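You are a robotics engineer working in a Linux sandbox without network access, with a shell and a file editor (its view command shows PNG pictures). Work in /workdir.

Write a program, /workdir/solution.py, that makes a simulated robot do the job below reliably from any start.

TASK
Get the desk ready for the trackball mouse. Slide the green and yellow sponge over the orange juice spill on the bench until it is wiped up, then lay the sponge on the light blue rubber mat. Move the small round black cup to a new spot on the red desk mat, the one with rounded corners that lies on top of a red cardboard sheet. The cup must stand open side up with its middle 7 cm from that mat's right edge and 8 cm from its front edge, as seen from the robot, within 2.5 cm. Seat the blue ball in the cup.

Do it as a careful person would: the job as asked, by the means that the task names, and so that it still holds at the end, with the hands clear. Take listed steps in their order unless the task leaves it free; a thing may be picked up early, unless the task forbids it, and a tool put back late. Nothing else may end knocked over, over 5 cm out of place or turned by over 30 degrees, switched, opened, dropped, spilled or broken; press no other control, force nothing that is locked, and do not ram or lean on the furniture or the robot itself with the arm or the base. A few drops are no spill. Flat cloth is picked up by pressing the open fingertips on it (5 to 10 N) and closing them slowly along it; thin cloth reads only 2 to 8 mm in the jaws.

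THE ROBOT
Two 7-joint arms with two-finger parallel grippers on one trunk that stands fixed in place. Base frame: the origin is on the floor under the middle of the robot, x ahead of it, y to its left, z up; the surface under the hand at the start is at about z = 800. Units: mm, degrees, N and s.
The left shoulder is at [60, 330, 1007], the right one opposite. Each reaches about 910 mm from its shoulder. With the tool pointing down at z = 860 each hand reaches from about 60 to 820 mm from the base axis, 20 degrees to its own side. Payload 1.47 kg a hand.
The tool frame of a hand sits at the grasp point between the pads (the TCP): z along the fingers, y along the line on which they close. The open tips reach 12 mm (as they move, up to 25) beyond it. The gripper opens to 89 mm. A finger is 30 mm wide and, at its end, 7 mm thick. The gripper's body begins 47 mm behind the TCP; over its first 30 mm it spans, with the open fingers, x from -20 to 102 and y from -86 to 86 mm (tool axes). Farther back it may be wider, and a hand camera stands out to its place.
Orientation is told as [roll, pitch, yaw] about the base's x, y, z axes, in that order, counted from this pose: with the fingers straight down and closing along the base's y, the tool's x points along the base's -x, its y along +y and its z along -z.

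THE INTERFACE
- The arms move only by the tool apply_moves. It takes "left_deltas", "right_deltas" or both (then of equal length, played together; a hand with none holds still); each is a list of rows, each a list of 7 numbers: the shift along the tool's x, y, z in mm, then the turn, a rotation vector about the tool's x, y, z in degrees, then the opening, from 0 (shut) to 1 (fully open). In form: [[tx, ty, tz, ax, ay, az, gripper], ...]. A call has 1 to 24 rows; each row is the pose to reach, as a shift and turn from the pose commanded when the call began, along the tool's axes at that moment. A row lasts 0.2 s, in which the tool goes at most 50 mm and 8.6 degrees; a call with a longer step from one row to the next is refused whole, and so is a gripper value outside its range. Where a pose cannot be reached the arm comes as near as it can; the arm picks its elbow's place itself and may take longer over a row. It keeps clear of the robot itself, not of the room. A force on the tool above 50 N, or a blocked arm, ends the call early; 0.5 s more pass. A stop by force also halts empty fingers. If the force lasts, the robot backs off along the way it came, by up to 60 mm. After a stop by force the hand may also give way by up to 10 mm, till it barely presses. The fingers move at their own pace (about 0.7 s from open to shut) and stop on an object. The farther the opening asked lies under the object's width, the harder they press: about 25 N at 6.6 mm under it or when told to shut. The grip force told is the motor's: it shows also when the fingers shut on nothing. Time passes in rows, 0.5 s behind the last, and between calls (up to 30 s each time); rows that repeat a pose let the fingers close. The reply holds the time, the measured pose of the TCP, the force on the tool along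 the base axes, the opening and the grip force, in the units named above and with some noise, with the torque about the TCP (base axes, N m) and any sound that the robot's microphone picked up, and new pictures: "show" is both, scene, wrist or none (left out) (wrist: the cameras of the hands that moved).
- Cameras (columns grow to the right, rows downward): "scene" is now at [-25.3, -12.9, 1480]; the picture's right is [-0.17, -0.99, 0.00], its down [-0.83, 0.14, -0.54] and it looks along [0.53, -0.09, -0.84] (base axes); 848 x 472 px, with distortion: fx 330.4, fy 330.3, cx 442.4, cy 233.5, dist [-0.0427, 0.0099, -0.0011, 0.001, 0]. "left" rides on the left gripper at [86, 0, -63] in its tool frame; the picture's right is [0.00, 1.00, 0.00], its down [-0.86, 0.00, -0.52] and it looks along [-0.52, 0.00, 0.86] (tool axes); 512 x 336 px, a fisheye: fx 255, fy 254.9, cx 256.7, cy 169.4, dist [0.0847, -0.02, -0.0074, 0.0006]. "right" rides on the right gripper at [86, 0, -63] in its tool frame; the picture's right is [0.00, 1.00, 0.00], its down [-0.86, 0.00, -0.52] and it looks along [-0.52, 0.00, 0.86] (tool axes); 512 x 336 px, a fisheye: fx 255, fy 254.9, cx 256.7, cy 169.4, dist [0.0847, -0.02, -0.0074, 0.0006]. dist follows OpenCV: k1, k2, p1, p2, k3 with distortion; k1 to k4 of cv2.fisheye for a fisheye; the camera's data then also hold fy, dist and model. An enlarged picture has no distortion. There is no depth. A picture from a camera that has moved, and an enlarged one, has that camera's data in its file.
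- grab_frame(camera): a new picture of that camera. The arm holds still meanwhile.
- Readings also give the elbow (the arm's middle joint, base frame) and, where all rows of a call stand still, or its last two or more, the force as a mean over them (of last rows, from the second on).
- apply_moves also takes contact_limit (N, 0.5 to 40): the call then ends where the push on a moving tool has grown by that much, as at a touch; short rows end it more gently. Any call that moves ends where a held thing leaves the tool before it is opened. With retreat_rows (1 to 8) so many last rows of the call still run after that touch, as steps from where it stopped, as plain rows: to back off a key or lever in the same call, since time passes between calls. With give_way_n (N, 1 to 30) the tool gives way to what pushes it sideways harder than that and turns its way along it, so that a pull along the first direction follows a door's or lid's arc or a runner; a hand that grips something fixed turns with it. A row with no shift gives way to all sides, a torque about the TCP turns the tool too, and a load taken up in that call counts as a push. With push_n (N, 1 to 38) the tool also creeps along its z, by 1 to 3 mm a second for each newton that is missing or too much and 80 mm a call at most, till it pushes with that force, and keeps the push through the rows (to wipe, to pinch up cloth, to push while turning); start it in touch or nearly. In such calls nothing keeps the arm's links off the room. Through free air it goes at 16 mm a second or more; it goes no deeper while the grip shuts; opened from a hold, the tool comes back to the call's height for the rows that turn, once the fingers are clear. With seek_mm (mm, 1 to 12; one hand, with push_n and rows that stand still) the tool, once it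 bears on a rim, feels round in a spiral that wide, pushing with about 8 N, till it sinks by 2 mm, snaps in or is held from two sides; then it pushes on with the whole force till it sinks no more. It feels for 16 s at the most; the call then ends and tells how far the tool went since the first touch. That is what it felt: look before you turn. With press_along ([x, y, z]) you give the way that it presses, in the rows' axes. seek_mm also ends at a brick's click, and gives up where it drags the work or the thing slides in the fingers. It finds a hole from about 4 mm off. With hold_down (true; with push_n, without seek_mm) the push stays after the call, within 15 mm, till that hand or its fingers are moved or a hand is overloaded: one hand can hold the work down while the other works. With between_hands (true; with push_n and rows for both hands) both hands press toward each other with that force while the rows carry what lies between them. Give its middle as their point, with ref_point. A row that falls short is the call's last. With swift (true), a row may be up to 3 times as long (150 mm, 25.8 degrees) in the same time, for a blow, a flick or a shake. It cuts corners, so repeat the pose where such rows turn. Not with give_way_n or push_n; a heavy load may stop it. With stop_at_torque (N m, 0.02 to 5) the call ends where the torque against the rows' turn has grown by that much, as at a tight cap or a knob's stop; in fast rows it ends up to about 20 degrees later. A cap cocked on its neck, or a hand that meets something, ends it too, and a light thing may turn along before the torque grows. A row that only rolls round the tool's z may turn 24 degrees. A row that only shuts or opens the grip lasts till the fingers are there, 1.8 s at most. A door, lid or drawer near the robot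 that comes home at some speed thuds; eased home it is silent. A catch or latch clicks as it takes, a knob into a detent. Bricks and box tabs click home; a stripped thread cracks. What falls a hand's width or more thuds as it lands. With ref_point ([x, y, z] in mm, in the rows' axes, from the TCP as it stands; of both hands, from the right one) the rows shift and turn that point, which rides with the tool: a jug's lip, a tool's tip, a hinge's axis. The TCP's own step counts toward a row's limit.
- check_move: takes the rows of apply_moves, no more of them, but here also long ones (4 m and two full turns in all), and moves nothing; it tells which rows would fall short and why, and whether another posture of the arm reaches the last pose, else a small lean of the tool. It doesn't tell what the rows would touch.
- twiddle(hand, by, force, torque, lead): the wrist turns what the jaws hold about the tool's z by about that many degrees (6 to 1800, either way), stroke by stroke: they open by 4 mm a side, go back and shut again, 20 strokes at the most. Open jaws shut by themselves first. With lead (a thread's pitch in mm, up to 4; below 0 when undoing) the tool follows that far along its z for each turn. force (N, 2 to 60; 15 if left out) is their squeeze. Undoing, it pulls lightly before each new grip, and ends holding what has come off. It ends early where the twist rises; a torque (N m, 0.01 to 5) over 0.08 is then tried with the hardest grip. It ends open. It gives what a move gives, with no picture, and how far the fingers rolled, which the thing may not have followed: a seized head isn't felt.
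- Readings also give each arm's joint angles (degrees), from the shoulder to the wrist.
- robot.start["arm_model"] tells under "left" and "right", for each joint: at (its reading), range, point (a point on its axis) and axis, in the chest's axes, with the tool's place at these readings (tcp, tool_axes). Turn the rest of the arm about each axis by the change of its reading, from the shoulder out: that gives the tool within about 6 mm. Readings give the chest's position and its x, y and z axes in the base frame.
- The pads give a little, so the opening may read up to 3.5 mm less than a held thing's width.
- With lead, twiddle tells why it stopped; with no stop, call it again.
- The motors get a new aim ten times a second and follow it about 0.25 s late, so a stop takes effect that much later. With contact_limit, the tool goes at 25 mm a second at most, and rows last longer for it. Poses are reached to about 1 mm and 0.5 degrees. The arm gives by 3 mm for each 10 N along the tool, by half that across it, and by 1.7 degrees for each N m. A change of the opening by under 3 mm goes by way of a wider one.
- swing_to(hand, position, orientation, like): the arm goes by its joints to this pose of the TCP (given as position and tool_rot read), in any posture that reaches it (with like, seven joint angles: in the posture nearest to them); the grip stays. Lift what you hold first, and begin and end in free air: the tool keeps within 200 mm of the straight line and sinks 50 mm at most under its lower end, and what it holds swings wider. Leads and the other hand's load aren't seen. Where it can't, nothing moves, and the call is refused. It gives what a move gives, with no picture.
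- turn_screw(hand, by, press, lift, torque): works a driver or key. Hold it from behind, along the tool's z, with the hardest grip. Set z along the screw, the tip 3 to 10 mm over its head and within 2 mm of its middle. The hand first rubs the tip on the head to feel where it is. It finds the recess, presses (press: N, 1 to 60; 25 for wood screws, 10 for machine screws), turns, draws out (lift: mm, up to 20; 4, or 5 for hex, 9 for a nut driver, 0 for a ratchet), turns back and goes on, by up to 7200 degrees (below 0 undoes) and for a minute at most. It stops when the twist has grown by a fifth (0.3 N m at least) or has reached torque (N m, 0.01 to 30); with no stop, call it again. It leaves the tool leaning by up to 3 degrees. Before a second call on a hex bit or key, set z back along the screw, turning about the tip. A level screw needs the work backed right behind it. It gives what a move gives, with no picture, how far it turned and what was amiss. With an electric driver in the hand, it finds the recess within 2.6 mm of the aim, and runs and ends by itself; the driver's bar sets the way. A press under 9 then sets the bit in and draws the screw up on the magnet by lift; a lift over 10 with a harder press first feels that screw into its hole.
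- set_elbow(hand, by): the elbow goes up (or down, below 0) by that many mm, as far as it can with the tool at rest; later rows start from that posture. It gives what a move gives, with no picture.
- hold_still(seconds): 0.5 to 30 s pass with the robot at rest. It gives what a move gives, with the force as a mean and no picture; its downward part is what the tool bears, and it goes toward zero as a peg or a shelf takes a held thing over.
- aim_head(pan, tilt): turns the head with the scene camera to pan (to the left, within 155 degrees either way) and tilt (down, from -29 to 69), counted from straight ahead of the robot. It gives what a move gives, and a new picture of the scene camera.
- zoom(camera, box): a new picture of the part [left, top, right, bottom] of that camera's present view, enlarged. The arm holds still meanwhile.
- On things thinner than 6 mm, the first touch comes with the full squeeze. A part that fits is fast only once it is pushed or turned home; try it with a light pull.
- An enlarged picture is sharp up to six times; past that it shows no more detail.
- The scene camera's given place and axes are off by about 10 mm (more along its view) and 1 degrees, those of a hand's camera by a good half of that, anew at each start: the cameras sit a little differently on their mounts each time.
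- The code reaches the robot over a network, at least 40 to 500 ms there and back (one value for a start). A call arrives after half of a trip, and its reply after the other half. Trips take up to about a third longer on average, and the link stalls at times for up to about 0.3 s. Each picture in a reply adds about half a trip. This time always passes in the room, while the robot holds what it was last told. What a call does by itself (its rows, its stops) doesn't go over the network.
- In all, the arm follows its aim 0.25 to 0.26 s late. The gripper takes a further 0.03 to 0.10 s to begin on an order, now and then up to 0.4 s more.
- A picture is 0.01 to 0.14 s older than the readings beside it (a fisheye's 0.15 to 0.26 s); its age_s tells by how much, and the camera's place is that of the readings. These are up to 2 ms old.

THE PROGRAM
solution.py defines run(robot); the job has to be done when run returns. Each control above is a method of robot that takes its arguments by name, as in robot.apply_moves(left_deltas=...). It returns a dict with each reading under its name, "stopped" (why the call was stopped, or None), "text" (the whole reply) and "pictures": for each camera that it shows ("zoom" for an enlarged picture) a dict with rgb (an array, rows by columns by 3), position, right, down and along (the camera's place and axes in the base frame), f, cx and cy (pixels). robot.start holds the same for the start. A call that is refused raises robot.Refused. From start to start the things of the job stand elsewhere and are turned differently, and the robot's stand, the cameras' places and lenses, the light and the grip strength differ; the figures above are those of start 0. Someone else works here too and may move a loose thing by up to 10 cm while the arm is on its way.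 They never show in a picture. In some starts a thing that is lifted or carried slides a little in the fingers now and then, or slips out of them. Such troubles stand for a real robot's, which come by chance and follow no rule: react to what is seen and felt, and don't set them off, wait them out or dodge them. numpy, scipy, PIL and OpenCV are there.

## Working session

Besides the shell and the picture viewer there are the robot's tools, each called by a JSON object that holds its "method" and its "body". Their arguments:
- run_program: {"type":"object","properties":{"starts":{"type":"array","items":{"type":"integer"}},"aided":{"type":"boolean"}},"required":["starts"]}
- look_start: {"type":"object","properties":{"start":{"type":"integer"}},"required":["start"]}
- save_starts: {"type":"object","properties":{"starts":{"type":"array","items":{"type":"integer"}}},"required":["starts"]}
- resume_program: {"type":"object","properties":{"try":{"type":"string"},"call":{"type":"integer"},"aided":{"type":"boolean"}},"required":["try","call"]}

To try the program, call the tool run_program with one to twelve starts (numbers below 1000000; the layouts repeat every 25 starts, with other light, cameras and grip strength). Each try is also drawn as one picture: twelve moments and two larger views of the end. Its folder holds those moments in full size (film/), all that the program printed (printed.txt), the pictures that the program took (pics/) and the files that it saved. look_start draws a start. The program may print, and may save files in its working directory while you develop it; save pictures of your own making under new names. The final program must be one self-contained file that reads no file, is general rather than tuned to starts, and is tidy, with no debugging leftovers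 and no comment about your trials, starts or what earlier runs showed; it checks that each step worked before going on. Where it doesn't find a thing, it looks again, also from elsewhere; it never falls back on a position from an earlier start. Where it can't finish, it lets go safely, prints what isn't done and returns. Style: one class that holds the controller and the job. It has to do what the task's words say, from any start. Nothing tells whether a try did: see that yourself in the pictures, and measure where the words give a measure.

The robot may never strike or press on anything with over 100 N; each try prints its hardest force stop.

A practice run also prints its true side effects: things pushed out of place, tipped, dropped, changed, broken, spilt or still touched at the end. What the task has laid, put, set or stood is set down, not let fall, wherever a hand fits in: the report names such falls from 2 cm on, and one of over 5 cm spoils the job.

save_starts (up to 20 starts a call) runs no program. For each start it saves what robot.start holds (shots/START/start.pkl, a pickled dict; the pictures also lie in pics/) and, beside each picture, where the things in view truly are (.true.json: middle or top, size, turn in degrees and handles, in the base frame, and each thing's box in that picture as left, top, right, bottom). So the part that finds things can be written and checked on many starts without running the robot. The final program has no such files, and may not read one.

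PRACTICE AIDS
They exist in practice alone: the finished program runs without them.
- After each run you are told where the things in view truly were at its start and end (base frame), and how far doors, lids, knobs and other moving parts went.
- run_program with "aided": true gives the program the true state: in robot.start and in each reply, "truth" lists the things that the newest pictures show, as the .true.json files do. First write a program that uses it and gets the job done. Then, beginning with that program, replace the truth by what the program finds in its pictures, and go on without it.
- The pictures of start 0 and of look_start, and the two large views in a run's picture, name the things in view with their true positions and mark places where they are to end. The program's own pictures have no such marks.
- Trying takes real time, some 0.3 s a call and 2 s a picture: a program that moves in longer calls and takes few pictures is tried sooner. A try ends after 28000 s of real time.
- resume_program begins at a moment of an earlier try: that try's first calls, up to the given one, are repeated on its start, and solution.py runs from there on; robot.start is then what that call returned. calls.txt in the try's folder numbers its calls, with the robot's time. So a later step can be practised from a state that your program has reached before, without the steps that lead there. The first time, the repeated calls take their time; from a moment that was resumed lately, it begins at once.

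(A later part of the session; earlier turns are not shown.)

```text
truly, at the start (base frame, mm): sponge middle [303.0, 20.0, 816.0]; silicone mat middle [590.0, 350.0, 801.0], turned -89.0 degrees; trackball cup middle [694.0, -186.0, 816.0], turned -90.0 degrees; red desk mat top [825.0, -200.0, 805.0], turned -90.0 degrees; trackball middle [236.0, -257.0, 817.0], turned 178.0 degrees; leg middle [592.0, 133.0, 804.0], turned to -0.0 degrees (shut 0.0, open 4.0); pair of tweezers middle [600.0, 137.0, 804.0], turned -6.0 degrees; wrapped left keyboard case middle [594.0, -64.0, 827.0], turned -90.0 degrees; board brush middle [515.0, 300.0, 807.0], turned -84.0 degrees; wrapped right keyboard case middle [588.0, -197.0, 828.0], turned -90.0 degrees; led board middle [720.0, 160.0, 802.0], turned -95.0 degrees; wrapped base plate middle [590.0, -348.0, 809.0], turned -90.0 degrees; led board middle [770.0, 160.0, 802.0], turned -86.0 degrees; bag with audio cable middle [786.0, -72.0, 811.0], turned -90.0 degrees; cable middle [679.0, -305.0, 805.0], turned to 0.0 degrees (shut -55.0, open 55.0); controller board middle [705.0, -274.0, 813.0], turned -97.0 degrees
truly, at the end (base frame, mm): sponge middle [605.0, 256.0, 819.0]; silicone mat middle [590.0, 350.0, 801.0], turned -89.0 degrees; trackball cup middle [693.0, -373.0, 816.0], turned -96.0 degrees; red desk mat top [825.0, -200.0, 805.0], turned -90.0 degrees; trackball middle [693.0, -373.0, 826.0], turned 176.0 degrees; trackball cup top [693.0, -373.0, 808.0], turned -96.0 degrees; key tester switch middle [549.0, -562.0, 821.0], turned to -12.0 degrees (shut -12.0, open 12.0); test key a middle [576.0, -568.0, 844.0], slid to -0.0 (shut 0.0, open 4.0); test key s middle [576.0, -596.0, 844.0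], slid to -0.0 (shut 0.0, open 4.0); test key d middle [576.0, -624.0, 844.0], slid to -0.0 (shut 0.0, open 4.0); test key f middle [576.0, -652.0, 844.0], slid to -0.0 (shut 0.0, open 4.0); brown key switch middle [519.0, -753.0, 812.0], turned 88.0 degrees; brown key switch middle [532.0, -732.0, 812.0], turned -84.0 degrees; key tester middle [603.0, -610.0, 819.0], turned -90.0 degrees; cross screwdriver middle [600.0, -510.0, 815.0], turned -2.0 degrees; brown key switch middle [553.0, -735.0, 812.0], turned 146.0 degrees
truly, parts that move: leg turns from 0 (shut) to 4 (open) degrees: -0 at the start, -0 to -0 on the way, -0 at the end; cable turns from -55 (shut) to 55 (open) degrees: 0 at the start, 0 to 0 on the way, 0 at the end; cable turns from -55 (shut) to 55 (open) degrees: 0 at the start, 0 to 0 on the way, 0 at the end; cable turns from -55 (shut) to 55 (open) degrees: 0 at the start, 0 to 0 on the way, 0 at the end; key tester switch turns from -12 (shut) to 12 (open) degrees: -12 at the start, -12 to -12 on the way, -12 at the end; test key a slides from 0 (shut) to 4 (open) mm: -0 at the start, -0 to -0 on the way, -0 at the end; test key s slides from 0 (shut) to 4 (open) mm: -0 at the start, -0 to -0 on the way, -0 at the end; test key d slides from 0 (shut) to 4 (open) mm: -0 at the start, -0 to -0 on the way, -0 at the end
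 find_cup -> [693.6,-373.6] fits=((0.88,[693.6,-373.6]),(0.88,[693.6,-373.6]),(0.88,[693.6,-373.6]))
161 v28 move_cup -> True 
161 v29 find_ball -> None 
165 v30 find_ball -> [237.1,-255.4,817.] 
171 v32 find_ball -> [237.5,-256.7,817.] 
171 v32 find_ball -> [237.,-256.6,817.] 
171 v32 locate_ball -> ([237.,-256.6,817.],view) triangle=([236.5,-257.1,815.8],[236.3,-256.8,815.8])
171 v32 roomy_heading -> 1.54 
   172 grip right 56.00 -> None at [249.9,-248.9,929.6,22.8,5.8] F[0.4, -0.4, 0.2] w55.3 g0.0 
175 v33 find_ball -> [237.9,-257.2,817.] 
   179 move right [240.,-256.5,834.1,1.5,-10.] -> True at [240.1,-256.5,835.1,1.4,-10.2] F[0.8, -0.8, -0.3] w55.3 g0.1 
   181 grip right 25.00 -> None at [240.,-256.6,835.1,1.4,-10.1] F[-0.9, -0.1, 0.2] w33.5 g17.5 
181 v33 pick_ball -> [237.,-256.6,817.] 
181 v34 held_ball -> [0.2,0.,20.2] held=[-5.1,0.2,24.7]
192 v35 find_cup -> [694.1,-374.1] fits=((0.89,[694.1,-374.1]),(0.89,[694.1,-374.1]),(0.89,[694.1,-374.1]))
192 v35 held_ball -> [0.2,0.,17.5] held=[-3.,-0.8,20.2]
   197 move right [693.9,-373.9,853.3,-4.,0.] -> True at [693.7,-373.8,852.5,-3.9,-0.1] F[-0.7, 0.0, 0.2] w33.5 g17.5 
   198 grip right 45.50 -> None at [693.8,-374.2,852.9,-3.9,0.] F[0.3, 0.0, -0.6] w45.2 g0.2 
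201 v37 seat_ball -> False 
203 v38 find_cup -> [693.5,-372.8] fits=((0.89,[693.5,-372.8]),(0.34,[632.,-343.8]),(0.25,[538.,-433.3]))
203 v38 find_cup -> [693.5,-372.8] fits=((0.89,[693.5,-372.8]),(0.34,[632.,-343.8]),(0.27,[628.,-368.8]))
203 v38 move_cup -> True 
203 v39 find_ball -> [694.2,-373.6,826.] 
203 v39 seat_ball -> True 
203 v40 find_sponge -> ([608.,258.],180.00) 
203 v41 wet_places -> [] 
203 v41 wipe_spill -> True 
203 v42 find_sponge -> ([608.,258.],0.00) 
203 v43 find_blue_mat -> ([591.7,350.6],304.06,207.67,91.06) 
203 v43 lay_sponge -> True 
206 v44 find_cup -> [693.1,-372.8] fits=((0.89,[693.1,-372.8]),(0.49,[628.1,-230.3]),(0.28,[627.6,-339.8]))
206 v44 find_cup -> [693.1,-372.8] fits=((0.89,[693.1,-372.8]),(0.28,[628.1,-369.3]),(0.25,[631.6,-343.8]))
206 v44 move_cup -> True 
208 v45 find_cup -> [693.3,-372.4] fits=((0.85,[693.3,-372.4]),(0.48,[627.8,-230.4]),(0.27,[550.8,-272.4]))
208 v45 find_cup -> [693.3,-372.4] fits=((0.85,[693.3,-372.4]),(0.29,[628.3,-341.9]),(0.26,[627.8,-367.4]))
208 v45 move_cup -> True 
208 v46 find_ball -> [694.6,-373.4,826.] 
208 v46 seat_ball -> True 
All done.
{'scene': '[-4.2,1.1,-11.3,1.,-0.8,0.6]', 'left': '[-2.5,-3.5,-5.4,-0.4,0.5,0.4]', 'right': '[7.2,-3.7,4.1,-0.8,0.2,-0.1]'} cpu 4

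start 4: the program ran to its end; ended at 230 s after 129 calls; force stops 0; side effects: none; picture: runs/007_start4/film.png
truly, at the start (base frame, mm): sponge middle [392.0, 214.0, 816.0]; silicone mat middle [590.0, 400.0, 801.0], turned -89.0 degrees; trackball cup middle [694.0, -136.0, 816.0], turned -90.0 degrees; red desk mat top [825.0, -150.0, 805.0], turned -90.0 degrees; trackball middle [251.0, -343.0, 817.0], turned 168.0 degrees; trackball cup top [694.0, -136.0, 808.0], turned -90.0 degrees; wrapped right keyboard case middle [588.0, -147.0, 828.0], turned -90.0 degrees; wrapped base plate middle [590.0, -298.0, 809.0], turned -90.0 degrees; wrapped left keyboard case middle [594.0, -14.0, 827.0], turned -90.0 degrees; leg middle [592.0, 183.0, 804.0], turned to -0.0 degrees (shut 0.0, open 4.0); pair of tweezers middle [600.0, 187.0, 804.0], turned -6.0 degrees; cable middle [679.0, -255.0, 805.0], turned to 0.0 degrees (shut -55.0, open 55.0); controller board middle [705.0, -224.0, 813.0], turned -97.0 degrees; controller box middle [703.0, -211.0, 810.0], turned -96.0 degrees; controller board middle [708.0, -198.0, 813.0], turned -100.0 degrees; cable middle [708.0, -257.0, 805.0], turned to 0.0 degrees (shut -55.0, open 55.0)
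truly, at the end (base frame, mm): sponge middle [607.0, 306.0, 819.0]; silicone mat middle [590.0, 400.0, 801.0], turned -89.0 degrees; trackball cup middle [695.0, -325.0, 816.0], turned -90.0 degrees; red desk mat top [825.0, -150.0, 805.0], turned -90.0 degrees; trackball middle [695.0, -325.0, 826.0], turned 170.0 degrees; trackball cup top [695.0, -325.0, 808.0], turned -90.0 degrees; key tester switch middle [549.0, -512.0, 821.0], turned to -12.0 degrees (shut -12.0, open 12.0); stem middle [511.0, -703.0, 808.0], slid to -0.0 (shut 0.0, open 4.0); test key d middle [576.0, -574.0, 844.0], slid to -0.0 (shut 0.0, open 4.0); test key s middle [576.0, -546.0, 844.0], slid to -0.0 (shut 0.0, open 4.0); brown key switch middle [519.0, -703.0, 812.0], turned 88.0 degrees; test key f middle [576.0, -602.0, 844.0], slid to -0.0 (shut 0.0, open 4.0); test key a middle [576.0, -518.0, 844.0], slid to -0.0 (shut 0.0, open 4.0); brown key switch middle [532.0, -682.0, 812.0], turned -84.0 degrees; brown key switch middle [540.0, -704.0, 812.0], turned 115.0 degrees; brown key switch middle [553.0, -685.0, 812.0], turned 146.0 degrees
truly, parts that move: leg turns from 0 (shut) to 4 (open) degrees: -0 at the start, -0 to -0 on the way, -0 at the end; cable turns from -55 (shut) to 55 (open) degrees: 0 at the start, 0 to 0 on the way, 0 at the end; cable turns from -55 (shut) to 55 (open) degrees: 0 at the start, 0 to 0 on the way, 0 at the end; key tester switch turns from -12 (shut) to 12 (open) degrees: -12 at the start, -12 to -12 on the way, -12 at the end; test key s slides from 0 (shut) to 4 (open) mm: -0 at the start, -0 to -0 on the way, -0 at the end; test key d slides from 0 (shut) to 4 (open) mm: -0 at the start, -0 to -0 on the way, -0 at the end; test key a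 slides from 0 (shut) to 4 (open) mm: -0 at the start, -0 to -0 on the way, -0 at the end; test key f slides from 0 (shut) to 4 (open) mm: -0 at the start, -0 to -0 on the way, -0 at the end
=((0.92,[694.3,-324.]),(0.92,[694.3,-324.]))
172 v27 move_cup -> True 
174 v28 find_cup -> [694.2,-324.4] fits=((0.92,[694.2,-324.4]),(0.21,[637.7,-562.4]),(0.21,[637.7,-562.4]))
174 v28 find_cup -> [694.2,-324.4] fits=((0.92,[694.2,-324.4]))
174 v28 move_cup -> True 
174 v29 find_ball -> None 
178 v30 find_ball -> [250.5,-342.5,817.] 
183 v32 find_ball -> [251.9,-344.,817.] 
183 v32 find_ball -> [251.3,-344.3,817.] 
183 v32 locate_ball -> ([251.3,-344.3,817.],view) triangle=([250.4,-343.9,815.2],[250.4,-344.2,815.2])
183 v32 roomy_heading -> -1.26 
   185 grip right 56.00 -> None at [262.7,-344.7,929.1,-3.7,5.9] F[0.2, 0.6, -0.2] w55.7 g0.0 
188 v33 find_ball -> [252.2,-344.3,817.] 
   192 move right [254.3,-344.3,834.1,-1.3,-10.] -> True at [255.5,-345.,832.4,-1.,-10.] F[0.3, 0.1, 0.1] w55.7 g0.1 
   194 grip right 25.00 -> None at [255.5,-345.,832.6,-1.,-9.9] F[0.2, 0.2, 0.9] w33.6 g23.9 
194 v33 pick_ball -> [251.3,-344.3,817.] 
194 v34 held_ball -> [-1.4,0.,17.4] held=[-6.2,1.5,21.7]
205 v35 find_cup -> [694.7,-325.9] fits=((0.95,[694.7,-325.9]),(0.95,[694.7,-325.9]),(0.94,[694.7,-325.9]))
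205 v35 held_ball -> [-1.4,0.,15.3] held=[-5.6,1.4,18.9]
   211 move right [695.7,-326.3,853.3,0.6,0.] -> True at [695.9,-326.8,852.7,0.6,-0.1] F[0.2, -0.3, 0.2] w33.6 g23.5 
   213 grip right 45.60 -> None at [696.,-326.6,853.2,0.6,-0.1] F[0.2, 0.5, 1.0] w45.2 g0.2 
216 v37 seat_ball -> False 
218 v38 find_cup -> [693.6,-325.5] fits=((0.97,[693.6,-325.5]),(0.48,[626.6,-182.]),(0.40,[553.1,-405.]))
218 v38 find_cup -> [693.6,-325.5] fits=((0.97,[693.6,-325.5]))
218 v38 move_cup -> True 
218 v39 find_ball -> [694.9,-326.,826.] 
218 v39 seat_ball -> True 
218 v40 find_sponge -> ([609.,308.],180.00) 
218 v41 wet_places -> [] 
218 v41 wipe_spill -> True 
218 v42 find_sponge -> ([609.,308.],180.00) 
218 v43 find_blue_mat -> ([591.7,401.6],306.25,208.59,90.92) 
218 v43 lay_sponge -> True 
224 v44 find_cup -> [693.8,-325.5] fits=((0.98,[693.8,-325.5]),(0.49,[626.8,-182.]),(0.40,[551.8,-404.]))
224 v44 find_cup -> [693.8,-325.5] fits=((0.98,[693.8,-325.5]))
224 v44 move_cup -> True 
226 v45 find_cup -> [694.,-325.1] fits=((0.96,[694.,-325.1]),(0.20,[637.5,-561.6]),(0.20,[637.5,-561.6]))
226 v45 find_cup -> [694.,-325.6] fits=((0.97,[694.,-325.6]))
226 v45 move_cup -> True 
226 v46 find_ball -> [694.7,-325.7,826.] 
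226 v46 seat_ball -> True 
All done.
{'scene': '[1.9,-0.7,0.4,-1.,-0.5,0.6]', 'left': '[2.5,1.3,-2.4,0.2,0.3,0.7]', 'right': '[2.3,1.,3.8,-0.1,-0.3,-0.1]'} cpu 4

start 5: the program ran to its end; ended at 180 s after 129 calls; force stops 0; side effects: none; picture: runs/007_start5/film.png
truly, at the start (base frame, mm): sponge middle [379.0, 124.0, 816.0]; silicone mat middle [590.0, 300.0, 801.0], turned -89.0 degrees; trackball cup middle [694.0, -236.0, 816.0], turned -90.0 degrees; red desk mat top [825.0, -250.0, 805.0], turned -90.0 degrees; trackball middle [236.0, -206.0, 817.0], turned -154.0 degrees; trackball cup top [694.0, -236.0, 808.0], turned -90.0 degrees; pair of tweezers middle [600.0, 87.0, 804.0], turned -6.0 degrees; leg middle [592.0, 83.0, 804.0], turned to -0.0 degrees (shut 0.0, open 4.0); board brush middle [515.0, 250.0, 807.0], turned -84.0 degrees; wrapped right keyboard case middle [588.0, -247.0, 828.0], turned -90.0 degrees; wrapped left keyboard case middle [594.0, -114.0, 827.0], turned -90.0 degrees; led board middle [720.0, 110.0, 802.0], turned -95.0 degrees; green row board middle [590.0, 370.0, 805.0], turned -87.0 degrees; wrapped base plate middle [590.0, -398.0, 809.0], turned -90.0 degrees; led board middle [770.0, 110.0, 802.0], turned -86.0 degrees; solder wire dispenser middle [728.0, 330.0, 807.0], turned 82.0 degrees
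truly, at the end (base frame, mm): sponge middle [602.0, 204.0, 819.0]; silicone mat middle [590.0, 300.0, 801.0], turned -89.0 degrees; trackball cup middle [693.0, -426.0, 816.0], turned -83.0 degrees; red desk mat top [825.0, -250.0, 805.0], turned -90.0 degrees; trackball middle [693.0, -426.0, 826.0], turned -160.0 degrees; trackball cup top [693.0, -426.0, 808.0], turned -83.0 degrees; key tester switch middle [549.0, -612.0, 821.0], turned to -12.0 degrees (shut -12.0, open 12.0); test key a middle [576.0, -618.0, 844.0], slid to -0.0 (shut 0.0, open 4.0); test key s middle [576.0, -646.0, 844.0], slid to -0.0 (shut 0.0, open 4.0); test key d middle [576.0, -674.0, 844.0], slid to -0.0 (shut 0.0, open 4.0); rinsing dish middle [530.0, 730.0, 815.0], turned -90.0 degrees; test key f middle [576.0, -702.0, 844.0], slid to -0.0 (shut 0.0, open 4.0); cross screwdriver middle [600.0, -560.0, 815.0], turned -2.0 degrees; key tester middle [603.0, -660.0, 819.0], turned -90.0 degrees; brown key switch middle [532.0, -782.0, 812.0], turned -84.0 degrees; brown key switch middle [519.0, -803.0, 812.0], turned 88.0 degrees
truly, parts that move: leg turns from 0 (shut) to 4 (open) degrees: -0 at the start, -0 to -0 on the way, -0 at the end; cable turns from -55 (shut) to 55 (open) degrees: 0 at the start, 0 to 0 on the way, 0 at the end; cable turns from -55 (shut) to 55 (open) degrees: 0 at the start, 0 to 0 on the way, 0 at the end; key tester switch turns from -12 (shut) to 12 (open) degrees: -12 at the start, -12 to -12 on the way, -12 at the end; test key a slides from 0 (shut) to 4 (open) mm: -0 at the start, -0 to -0 on the way, -0 at the end; test key s slides from 0 (shut) to 4 (open) mm: -0 at the start, -0 to -0 on the way, -0 at the end; test key d slides from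 0 (shut) to 4 (open) mm: -0 at the start, -0 to -0 on the way, -0 at the end; test key f slides from 0 (shut) to 4 (open) mm: -0 at the start, -0 to -0 on the way, -0 at the end
93,[692.2,-425.9]))
136 v27 move_cup -> True 
137 v28 find_cup -> [691.8,-426.] fits=((0.92,[691.8,-426.]),(0.42,[525.3,-503.5]),(0.32,[619.8,-435.]))
137 v28 find_cup -> [691.8,-426.] fits=((0.92,[691.8,-426.]))
137 v28 move_cup -> True 
137 v29 find_ball -> None 
139 v30 find_ball -> [235.1,-205.7,817.] 
144 v32 find_ball -> [235.4,-206.9,817.] 
144 v32 find_ball -> [235.3,-207.2,817.] 
144 v32 locate_ball -> ([235.3,-207.2,817.],view) triangle=([234.9,-207.3,816.3],[235.,-207.4,816.3])
144 v32 roomy_heading -> -0.98 
   145 grip right 56.00 -> None at [243.7,-200.9,930.,35.4,8.2] F[-0.3, -0.2, 0.2] w55.2 g0.0 
148 v33 find_ball -> [235.8,-207.1,817.] 
   152 move right [237.6,-207.2,833.7,-1.,-8.] -> True at [237.,-207.1,834.1,-1.,-7.8] F[-1.0, -0.2, 0.7] w55.2 g0.0 
   153 grip right 25.00 -> None at [237.,-206.7,834.1,-1.,-7.8] F[0.4, 0.3, 1.2] w33.7 g26.8 
153 v33 pick_ball -> [235.3,-207.2,817.] 
153 v34 held_ball -> [0.6,0.,17.8] held=[-3.5,1.4,21.8]
165 v35 find_cup -> [693.8,-426.] fits=((0.99,[693.8,-426.]),(0.99,[693.8,-426.]),(0.34,[630.8,-393.]))
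165 v35 held_ball -> [0.6,0.,17.] held=[-2.1,1.2,19.6]
   170 move right [692.9,-426.3,853.3,-8.6,-0.1] -> True at [692.6,-427.2,852.5,-8.6,-0.1] F[-0.3, 0.3, -0.7] w33.7 g27.4 
   171 grip right 45.70 -> None at [692.7,-427.1,852.6,-8.6,-0.1] F[-1.5, 0.3, -0.5] w46.2 g0.0 
173 v37 seat_ball -> False 
174 v38 find_cup -> [692.6,-426.2] fits=((0.96,[692.6,-426.2]),(0.49,[625.6,-279.2]),(0.36,[533.6,-492.7]))
174 v38 find_cup -> [692.6,-426.2] fits=((0.96,[692.6,-426.2]))
174 v38 move_cup -> True 
174 v39 find_ball -> [691.,-428.3,826.] 
174 v39 seat_ball -> True 
174 v40 find_sponge -> ([604.,205.],180.00) 
174 v41 wet_places -> [] 
174 v41 wipe_spill -> True 
174 v42 find_sponge -> ([604.,204.],180.00) 
174 v43 find_blue_mat -> ([590.2,299.6],303.62,207.45,90.96) 
174 v43 lay_sponge -> True 
176 v44 find_cup -> [692.1,-426.4] fits=((0.97,[692.1,-426.4]),(0.97,[692.1,-426.4]),(0.46,[625.1,-279.9]))
176 v44 find_cup -> [692.1,-426.4] fits=((0.97,[692.1,-426.4]),(0.97,[692.1,-426.4]))
176 v44 move_cup -> True 
178 v45 find_cup -> [691.8,-426.3] fits=((0.97,[691.8,-426.3]),(0.51,[625.3,-279.3]),(0.34,[533.3,-491.3]))
178 v45 find_cup -> [691.8,-426.3] fits=((0.97,[691.8,-426.3]))
178 v45 move_cup -> True 
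178 v46 find_ball -> [692.8,-427.5,826.] 
178 v46 seat_ball -> True 
All done.
{'scene': '[-9.3,9.2,-7.9,0.1,0.7,0.4]', 'left': '[0.1,3.,12.5,-0.4,0.6,0.]', 'right': '[-2.3,3.2,5.7,0.,0.4,-0.2]'} cpu 4

start 6: the program ran to its end; ended at 189 s after 128 calls; force stops 0; side effects: none; picture: runs/007_start6/film.png
truly, at the start (base frame, mm): sponge middle [432.0, 197.0, 816.0]; silicone mat middle [640.0, 400.0, 801.0], turned -89.0 degrees; trackball cup middle [744.0, -136.0, 816.0], turned -90.0 degrees; red desk mat top [875.0, -150.0, 805.0], turned -90.0 degrees; trackball middle [438.0, -437.0, 817.0], turned -139.0 degrees; leg middle [642.0, 183.0, 804.0], turned to -0.0 degrees (shut 0.0, open 4.0); pair of tweezers middle [650.0, 187.0, 804.0], turned -6.0 degrees; board brush middle [565.0, 350.0, 807.0], turned -84.0 degrees; wrapped right keyboard case middle [638.0, -147.0, 828.0], turned -90.0 degrees; wrapped base plate middle [640.0, -298.0, 809.0], turned -90.0 degrees; wrapped left keyboard case middle [644.0, -14.0, 827.0], turned -90.0 degrees; cable middle [729.0, -255.0, 805.0], turned to 0.0 degrees (shut -55.0, open 55.0); controller board middle [755.0, -224.0, 813.0], turned -97.0 degrees; controller box middle [753.0, -211.0, 810.0], turned -96.0 degrees; led board middle [770.0, 210.0, 802.0], turned -95.0 degrees; controller board middle [758.0, -198.0, 813.0], turned -100.0 degrees
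truly, at the end (base frame, mm): sponge middle [653.0, 302.0, 819.0]; silicone mat middle [640.0, 400.0, 801.0], turned -89.0 degrees; trackball cup middle [744.0, -322.0, 816.0], turned -97.0 degrees; red desk mat top [875.0, -150.0, 805.0], turned -90.0 degrees; trackball middle [744.0, -322.0, 826.0], turned -128.0 degrees; trackball cup top [744.0, -322.0, 808.0], turned -97.0 degrees; key tester switch middle [599.0, -512.0, 821.0], turned to -12.0 degrees (shut -12.0, open 12.0); brown key switch middle [569.0, -703.0, 812.0], turned 88.0 degrees; brown key switch middle [582.0, -682.0, 812.0], turned -84.0 degrees; test key d middle [626.0, -574.0, 844.0], slid to -0.0 (shut 0.0, open 4.0); test key s middle [626.0, -546.0, 844.0], slid to -0.0 (shut 0.0, open 4.0); test key f middle [626.0, -602.0, 844.0], slid to -0.0 (shut 0.0, open 4.0); test key a middle [626.0, -518.0, 844.0], slid to -0.0 (shut 0.0, open 4.0); brown key switch middle [590.0, -704.0, 812.0], turned 115.0 degrees; brown key switch middle [603.0, -685.0, 812.0], turned 146.0 degrees; brown key switch middle [584.0, -736.0, 812.0], turned -75.0 degrees
truly, parts that move: leg turns from 0 (shut) to 4 (open) degrees: -0 at the start, -0 to -0 on the way, -0 at the end; cable turns from -55 (shut) to 55 (open) degrees: 0 at the start, 0 to 0 on the way, 0 at the end; cable turns from -55 (shut) to 55 (open) degrees: 0 at the start, 0 to 0 on the way, 0 at the end; cable turns from -55 (shut) to 55 (open) degrees: 0 at the start, 0 to 0 on the way, 0 at the end; key tester switch turns from -12 (shut) to 12 (open) degrees: -12 at the start, -12 to -12 on the way, -12 at the end; test key a slides from 0 (shut) to 4 (open) mm: -0 at the start, -0 to -0 on the way, -0 at the end; test key s slides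 from 0 (shut) to 4 (open) mm: -0 at the start, -0 to -0 on the way, -0 at the end; test key d slides from 0 (shut) to 4 (open) mm: -0 at the start, -0 to -0 on the way, -0 at the end
ve_cup -> True 
146 v28 find_cup -> [743.8,-322.8] fits=((0.91,[743.8,-322.8]),(0.90,[743.8,-322.8]),(0.32,[671.3,-333.3]))
146 v28 find_cup -> [743.8,-322.8] fits=((0.91,[743.8,-322.8]),(0.90,[743.8,-322.8]),(0.90,[743.8,-322.8]))
146 v28 move_cup -> True 
146 v29 find_ball -> None 
149 v30 find_ball -> [438.,-436.,817.] 
155 v32 find_ball -> [438.6,-436.5,817.] 
155 v32 find_ball -> [438.4,-436.5,817.] 
155 v32 locate_ball -> ([438.4,-436.5,817.],view) triangle=([438.4,-436.4,816.7],[438.3,-436.5,816.7])
155 v32 roomy_heading -> -15.73 
   157 grip right 56.00 -> None at [412.,-429.2,927.3,-15.6,24.1] F[-0.7, 0.1, 0.4] w55.3 g0.1 
160 v33 find_ball -> [438.3,-437.6,817.] 
   164 move right [438.4,-436.5,831.8,-15.7,0.] -> True at [438.5,-435.1,832.1,-15.8,0.4] F[0.9, 0.2, -0.4] w55.3 g0.0 
   165 grip right 25.00 -> None at [438.7,-436.3,832.1,-15.8,0.4] F[0.5, 0.6, -0.5] w33.7 g22.3 
165 v33 pick_ball -> [438.4,-436.5,817.] 
165 v34 held_ball -> [-0.4,0.,12.3] held=[5.5,-0.5,7.]
174 v35 find_cup -> [744.3,-322.8] fits=((0.88,[744.3,-322.8]),(0.31,[680.8,-293.3]),(0.28,[680.3,-322.8]))
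174 v35 held_ball -> [-0.4,0.,13.9] held=[-2.1,-0.7,15.5]
   177 move right [744.7,-322.6,853.3,0.6,0.] -> True at [743.6,-321.3,853.4,0.6,0.] F[0.3, 0.8, 0.0] w33.7 g21.7 
   179 grip right 45.70 -> None at [743.5,-321.2,853.4,0.6,0.] F[-0.3, 0.8, -0.3] w46.1 g0.0 
181 v37 seat_ball -> False 
183 v38 find_cup -> [744.6,-321.] fits=((0.97,[744.6,-321.]),(0.52,[677.6,-180.]),(0.44,[647.1,-338.5]))
183 v38 find_cup -> [744.6,-321.] fits=((0.97,[744.6,-321.]))
183 v38 move_cup -> True 
183 v39 find_ball -> [743.5,-321.7,826.] 
183 v39 seat_ball -> True 
183 v40 find_sponge -> ([652.,302.],180.00) 
183 v41 wet_places -> [] 
183 v41 wipe_spill -> True 
183 v42 find_sponge -> ([652.,302.],180.00) 
183 v43 find_blue_mat -> ([638.9,397.6],302.58,205.67,91.06) 
183 v43 lay_sponge -> True 
185 v44 find_cup -> [743.4,-321.1] fits=((0.94,[743.4,-321.1]),(0.51,[676.9,-180.1]),(0.29,[665.4,-386.6]))
185 v44 find_cup -> [743.4,-321.1] fits=((0.94,[743.4,-321.1]))
185 v44 move_cup -> True 
186 v45 find_cup -> [743.3,-321.4] fits=((0.94,[743.3,-321.4]),(0.51,[676.3,-179.9]),(0.28,[697.3,-298.4]))
186 v45 find_cup -> [743.3,-321.4] fits=((0.94,[743.3,-321.4]))
186 v45 move_cup -> True 
186 v46 find_ball -> [743.6,-321.8,826.] 
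186 v46 seat_ball -> True 
All done.
{'scene': '[-11.8,0.3,13.8,-0.1,-0.2,0.5]', 'left': '[0.1,-4.2,-1.7,-0.6,0.2,0.5]', 'right': '[0.7,1.2,-6.,-0.1,0.2,0.1]'} cpu 4

start 7: the program ran to its end; ended at 183 s after 130 calls; force stops 0; side effects: none; picture: runs/007_start7/film.png
truly, at the start (base frame, mm): sponge middle [356.0, 78.0, 816.0]; silicone mat middle [640.0, 350.0, 801.0], turned -89.0 degrees; trackball cup middle [744.0, -186.0, 816.0], turned -90.0 degrees; red desk mat top [875.0, -200.0, 805.0], turned -90.0 degrees; trackball middle [446.0, -302.0, 817.0], turned -85.0 degrees; wrapped right keyboard case middle [638.0, -197.0, 828.0], turned -90.0 degrees; wrapped left keyboard case middle [644.0, -64.0, 827.0], turned -90.0 degrees; wrapped base plate middle [640.0, -348.0, 809.0], turned -90.0 degrees; leg middle [642.0, 133.0, 804.0], turned to -0.0 degrees (shut 0.0, open 4.0); cable middle [729.0, -305.0, 805.0], turned to 0.0 degrees (shut -55.0, open 55.0); pair of tweezers middle [650.0, 137.0, 804.0], turned -6.0 degrees; controller box middle [753.0, -261.0, 810.0], turned -96.0 degrees; controller board middle [758.0, -248.0, 813.0], turned -100.0 degrees; controller board middle [755.0, -274.0, 813.0], turned -97.0 degrees; board brush middle [565.0, 300.0, 807.0], turned -84.0 degrees; cable middle [758.0, -307.0, 805.0], turned to 0.0 degrees (shut -55.0, open 55.0)
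truly, at the end (base frame, mm): sponge middle [655.0, 256.0, 819.0]; silicone mat middle [640.0, 350.0, 801.0], turned -89.0 degrees; trackball cup middle [742.0, -377.0, 816.0], turned -99.0 degrees; red desk mat top [875.0, -200.0, 805.0], turned -90.0 degrees; trackball middle [742.0, -377.0, 826.0], turned -102.0 degrees; trackball cup top [742.0, -377.0, 808.0], turned -99.0 degrees; key tester switch middle [599.0, -562.0, 821.0], turned to -12.0 degrees (shut -12.0, open 12.0); test key a middle [626.0, -568.0, 844.0], slid to -0.0 (shut 0.0, open 4.0); test key s middle [626.0, -596.0, 844.0], slid to -0.0 (shut 0.0, open 4.0); test key d middle [626.0, -624.0, 844.0], slid to -0.0 (shut 0.0, open 4.0); test key f middle [626.0, -652.0, 844.0], slid to -0.0 (shut 0.0, open 4.0); brown key switch middle [569.0, -753.0, 812.0], turned 88.0 degrees; brown key switch middle [582.0, -732.0, 812.0], turned -84.0 degrees
truly, parts that move: leg turns from 0 (shut) to 4 (open) degrees: -0 at the start, -0 to -0 on the way, -0 at the end; cable turns from -55 (shut) to 55 (open) degrees: 0 at the start, 0 to 0 on the way, 0 at the end; cable turns from -55 (shut) to 55 (open) degrees: 0 at the start, 0 to 0 on the way, 0 at the end; key tester switch turns from -12 (shut) to 12 (open) degrees: -12 at the start, -12 to -12 on the way, -12 at the end; test key a slides from 0 (shut) to 4 (open) mm: -0 at the start, -0 to -0 on the way, -0 at the end; test key s slides from 0 (shut) to 4 (open) mm: -0 at the start, -0 to -0 on the way, -0 at the end; test key d slides from 0 (shut) to 4 (open) mm: -0 at the start, -0 to -0 on the way, -0 at the end; test key f slides from 0 (shut) to 4 (open) mm: -0 at the start, -0 to -0 on the way, -0 at the end
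.3]),(0.88,[742.5,-375.3]))
145 v28 find_cup -> [742.5,-375.3] fits=((0.89,[742.5,-375.3]),(0.89,[742.5,-375.3]),(0.88,[742.5,-375.3]))
145 v28 move_cup -> True 
145 v29 find_ball -> None 
147 v30 find_ball -> [447.6,-303.6,817.] 
152 v32 find_ball -> [446.3,-302.4,817.] 
152 v32 find_ball -> [446.4,-302.4,817.] 
152 v32 locate_ball -> ([446.4,-302.4,817.],view) triangle=([446.4,-302.4,817.2],[446.4,-302.4,817.2])
152 v32 roomy_heading -> 4.08 
   154 grip right 56.00 -> None at [422.9,-305.1,926.8,4.,24.] F[-0.3, 0.3, -0.7] w55.7 g0.2 
156 v33 find_ball -> [446.2,-302.4,817.] 
   160 move right [446.4,-302.4,831.8,4.1,0.] -> True at [447.3,-302.9,830.6,4.4,0.3] F[0.3, 0.2, -0.9] w55.7 g0.1 
   162 grip right 25.00 -> None at [447.5,-302.9,830.9,4.4,0.3] F[-0.5, 0.7, -0.1] w33.5 g27.7 
162 v33 pick_ball -> [446.4,-302.4,817.] 
162 v34 held_ball -> [-1.2,0.,12.8] held=[-3.4,0.5,14.6]
169 v35 find_cup -> [744.5,-375.3] fits=((0.92,[744.5,-375.3]))
169 v35 held_ball -> [-1.2,0.,12.6] held=[-3.4,-0.1,14.4]
   173 move right [745.2,-375.2,853.3,-4.3,-0.2] -> True at [745.4,-375.,853.5,-4.3,-0.2] F[0.2, -0.6, -0.7] w33.5 g27.3 
   174 grip right 45.50 -> None at [745.4,-374.5,853.6,-4.2,-0.2] F[-0.5, -0.5, -0.4] w46.2 g0.1 
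176 v37 seat_ball -> False 
178 v38 find_cup -> [741.5,-377.2] fits=((0.95,[741.5,-377.2]),(0.49,[675.5,-228.2]),(0.34,[668.5,-390.2]))
178 v38 find_cup -> [741.5,-377.2] fits=((0.95,[741.5,-377.2]),(0.29,[697.,-348.2]),(0.28,[676.5,-370.2]))
178 v38 move_cup -> True 
178 v39 find_ball -> [742.4,-377.9,826.] 
178 v39 seat_ball -> True 
178 v40 find_sponge -> ([658.,256.],180.00) 
178 v41 wet_places -> [] 
178 v41 wipe_spill -> True 
178 v42 find_sponge -> ([658.,256.],180.00) 
178 v43 find_blue_mat -> ([640.1,348.1],302.65,208.08,91.06) 
178 v43 lay_sponge -> True 
180 v44 find_cup -> [741.3,-376.9] fits=((0.98,[741.3,-376.9]),(0.98,[741.3,-376.9]),(0.46,[674.8,-229.4]))
180 v44 find_cup -> [741.3,-376.9] fits=((0.98,[741.3,-376.9]),(0.98,[741.3,-376.9]),(0.29,[676.3,-370.4]))
180 v44 move_cup -> True 
181 v45 find_cup -> [741.5,-377.2] fits=((0.97,[741.5,-377.2]),(0.46,[675.5,-229.2]),(0.33,[668.,-390.2]))
181 v45 find_cup -> [741.5,-377.2] fits=((0.97,[741.5,-377.2]),(0.30,[696.5,-348.2]),(0.27,[676.,-360.2]))
181 v45 move_cup -> True 
181 v46 find_ball -> [742.3,-378.1,826.] 
181 v46 seat_ball -> True 
All done.
{'scene': '[-10.2,5.9,-5.5,0.6,0.6,-0.1]', 'left': '[5.8,-0.3,14.3,-0.1,0.2,0.1]', 'right': '[1.7,-4.6,-4.,0.2,0.5,-0.4]'} cpu 4

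start 8: the program ran to its end; ended at 220 s after 128 calls; force stops 0; side effects: none; picture: runs/007_start8/film.png
truly, at the start (base frame, mm): sponge middle [264.0, 102.0, 816.0]; silicone mat middle [590.0, 400.0, 801.0], turned -89.0 degrees; trackball cup middle [694.0, -136.0, 816.0], turned -90.0 degrees; red desk mat top [825.0, -150.0, 805.0], turned -90.0 degrees; trackball middle [308.0, -218.0, 817.0], turned 0.0 degrees; trackball cup top [694.0, -136.0, 808.0], turned -90.0 degrees; wrapped right keyboard case middle [588.0, -147.0, 828.0], turned -90.0 degrees; leg middle [592.0, 183.0, 804.0], turned to -0.0 degrees (shut 0.0, open 4.0); pair of tweezers middle [600.0, 187.0, 804.0], turned -6.0 degrees; board brush middle [515.0, 350.0, 807.0], turned -84.0 degrees; wrapped base plate middle [590.0, -298.0, 809.0], turned -90.0 degrees; wrapped left keyboard case middle [594.0, -14.0, 827.0], turned -90.0 degrees; cable middle [679.0, -255.0, 805.0], turned to 0.0 degrees (shut -55.0, open 55.0); controller board middle [705.0, -224.0, 813.0], turned -97.0 degrees; controller box middle [703.0, -211.0, 810.0], turned -96.0 degrees; controller board middle [708.0, -198.0, 813.0], turned -100.0 degrees
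truly, at the end (base frame, mm): sponge middle [603.0, 305.0, 819.0]; silicone mat middle [590.0, 400.0, 801.0], turned -89.0 degrees; trackball cup middle [692.0, -322.0, 816.0], turned -90.0 degrees; red desk mat top [825.0, -150.0, 805.0], turned -90.0 degrees; trackball middle [692.0, -322.0, 826.0], turned -22.0 degrees; trackball cup top [692.0, -322.0, 808.0], turned -90.0 degrees; key tester switch middle [549.0, -512.0, 821.0], turned to -12.0 degrees (shut -12.0, open 12.0); stem middle [511.0, -703.0, 808.0], slid to -0.0 (shut 0.0, open 4.0); test key d middle [576.0, -574.0, 844.0], slid to -0.0 (shut 0.0, open 4.0); test key s middle [576.0, -546.0, 844.0], slid to -0.0 (shut 0.0, open 4.0); brown key switch middle [519.0, -703.0, 812.0], turned 88.0 degrees; test key f middle [576.0, -602.0, 844.0], slid to -0.0 (shut 0.0, open 4.0); test key a middle [576.0, -518.0, 844.0], slid to -0.0 (shut 0.0, open 4.0); brown key switch middle [532.0, -682.0, 812.0], turned -84.0 degrees; brown key switch middle [540.0, -704.0, 812.0], turned 115.0 degrees; brown key switch middle [553.0, -685.0, 812.0], turned 146.0 degrees
truly, parts that move: leg turns from 0 (shut) to 4 (open) degrees: -0 at the start, -0 to -0 on the way, -0 at the end; cable turns from -55 (shut) to 55 (open) degrees: 0 at the start, 0 to 0 on the way, 0 at the end; cable turns from -55 (shut) to 55 (open) degrees: 0 at the start, 0 to 0 on the way, 0 at the end; cable turns from -55 (shut) to 55 (open) degrees: 0 at the start, 0 to 0 on the way, 0 at the end; key tester switch turns from -12 (shut) to 12 (open) degrees: -12 at the start, -12 to -12 on the way, -12 at the end; test key d slides from 0 (shut) to 4 (open) mm: -0 at the start, -0 to -0 on the way, -0 at the end; test key s slides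 from 0 (shut) to 4 (open) mm: -0 at the start, -0 to -0 on the way, -0 at the end; test key f slides from 0 (shut) to 4 (open) mm: -0 at the start, -0 to -0 on the way, -0 at the end
.4,-339.4]),(0.37,[509.9,-131.9]))
168 v28 find_cup -> [693.9,-321.9] fits=((0.92,[693.9,-321.9]))
168 v28 move_cup -> True 
168 v29 find_ball -> None 
171 v30 find_ball -> [309.8,-217.3,817.] 
178 v32 find_ball -> [310.2,-217.5,817.] 
178 v32 find_ball -> [309.7,-217.5,817.] 
178 v32 locate_ball -> ([309.7,-217.5,817.],view) triangle=([309.6,-217.8,816.2],[309.4,-217.5,816.2])
178 v32 roomy_heading -> 24.27 
   179 grip right 56.00 -> None at [302.6,-221.7,930.3,24.3,15.8] F[0.0, 0.3, 1.1] w56.9 g0.0 
182 v33 find_ball -> [310.2,-217.3,817.] 
   186 move right [309.7,-217.5,831.8,24.3,0.] -> True at [308.7,-218.4,830.8,24.2,0.1] F[-0.9, -0.4, -0.5] w56.9 g0.1 
   188 grip right 25.00 -> None at [308.5,-218.4,830.8,24.2,0.1] F[-1.0, 0.8, 0.6] w33.8 g18.1 
188 v33 pick_ball -> [309.7,-217.5,817.] 
188 v34 held_ball -> [1.4,0.,15.5] held=[-5.,1.1,21.8]
199 v35 find_cup -> [694.9,-321.9] fits=((0.90,[694.9,-321.9]),(0.90,[694.9,-321.9]),(0.89,[694.9,-321.9]))
199 v35 held_ball -> [1.4,0.,15.1] held=[-2.2,-0.5,18.7]
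   204 move right [693.5,-321.6,853.3,0.4,-0.1] -> True at [693.,-320.9,851.8,0.3,-0.1] F[0.3, 0.2, -0.7] w33.8 g17.6 
   206 grip right 45.80 -> None at [693.1,-320.9,852.2,0.3,-0.1] F[0.4, 0.3, 0.0] w46.1 g0.0 
208 v37 seat_ball -> False 
210 v38 find_cup -> [693.1,-320.9] fits=((0.95,[693.1,-320.9]),(0.50,[627.6,-181.4]),(0.39,[597.6,-338.9]))
210 v38 find_cup -> [693.1,-320.9] fits=((0.95,[693.1,-320.9]),(0.27,[632.1,-308.9]),(0.23,[629.1,-300.9]))
210 v38 move_cup -> True 
210 v39 find_ball -> [692.6,-321.7,826.] 
210 v39 seat_ball -> True 
210 v40 find_sponge -> ([604.,307.],180.00) 
210 v41 wet_places -> [] 
210 v41 wipe_spill -> True 
210 v42 find_sponge -> ([604.,307.],180.00) 
210 v43 find_blue_mat -> ([590.5,401.],305.30,207.42,91.01) 
210 v43 lay_sponge -> True 
215 v44 find_cup -> [693.3,-321.] fits=((0.97,[693.3,-321.]),(0.50,[627.8,-181.5]),(0.34,[569.3,-397.]))
215 v44 find_cup -> [693.3,-321.] fits=((0.97,[693.3,-321.]),(0.30,[648.8,-298.]),(0.27,[629.3,-332.]))
215 v44 move_cup -> True 
216 v45 find_cup -> [693.2,-320.8] fits=((0.95,[693.2,-320.8]),(0.95,[693.2,-320.8]),(0.47,[627.2,-181.8]))
216 v45 find_cup -> [693.2,-320.8] fits=((0.95,[693.2,-320.8]),(0.29,[648.7,-299.3]),(0.26,[629.2,-332.3]))
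216 v45 move_cup -> True 
216 v46 find_ball -> [692.3,-321.4,826.] 
216 v46 seat_ball -> True 
All done.
{'scene': '[8.1,-2.4,10.8,0.3,-0.3,-0.2]', 'left': '[9.3,0.6,-11.2,-0.2,0.1,-0.1]', 'right': '[0.6,4.1,-4.8,-0.5,-0.,-0.3]'} cpu 4

start 9: the program ran to its end; ended at 228 s after 128 calls; force stops 0; side effects: none; picture: runs/007_start9/film.png
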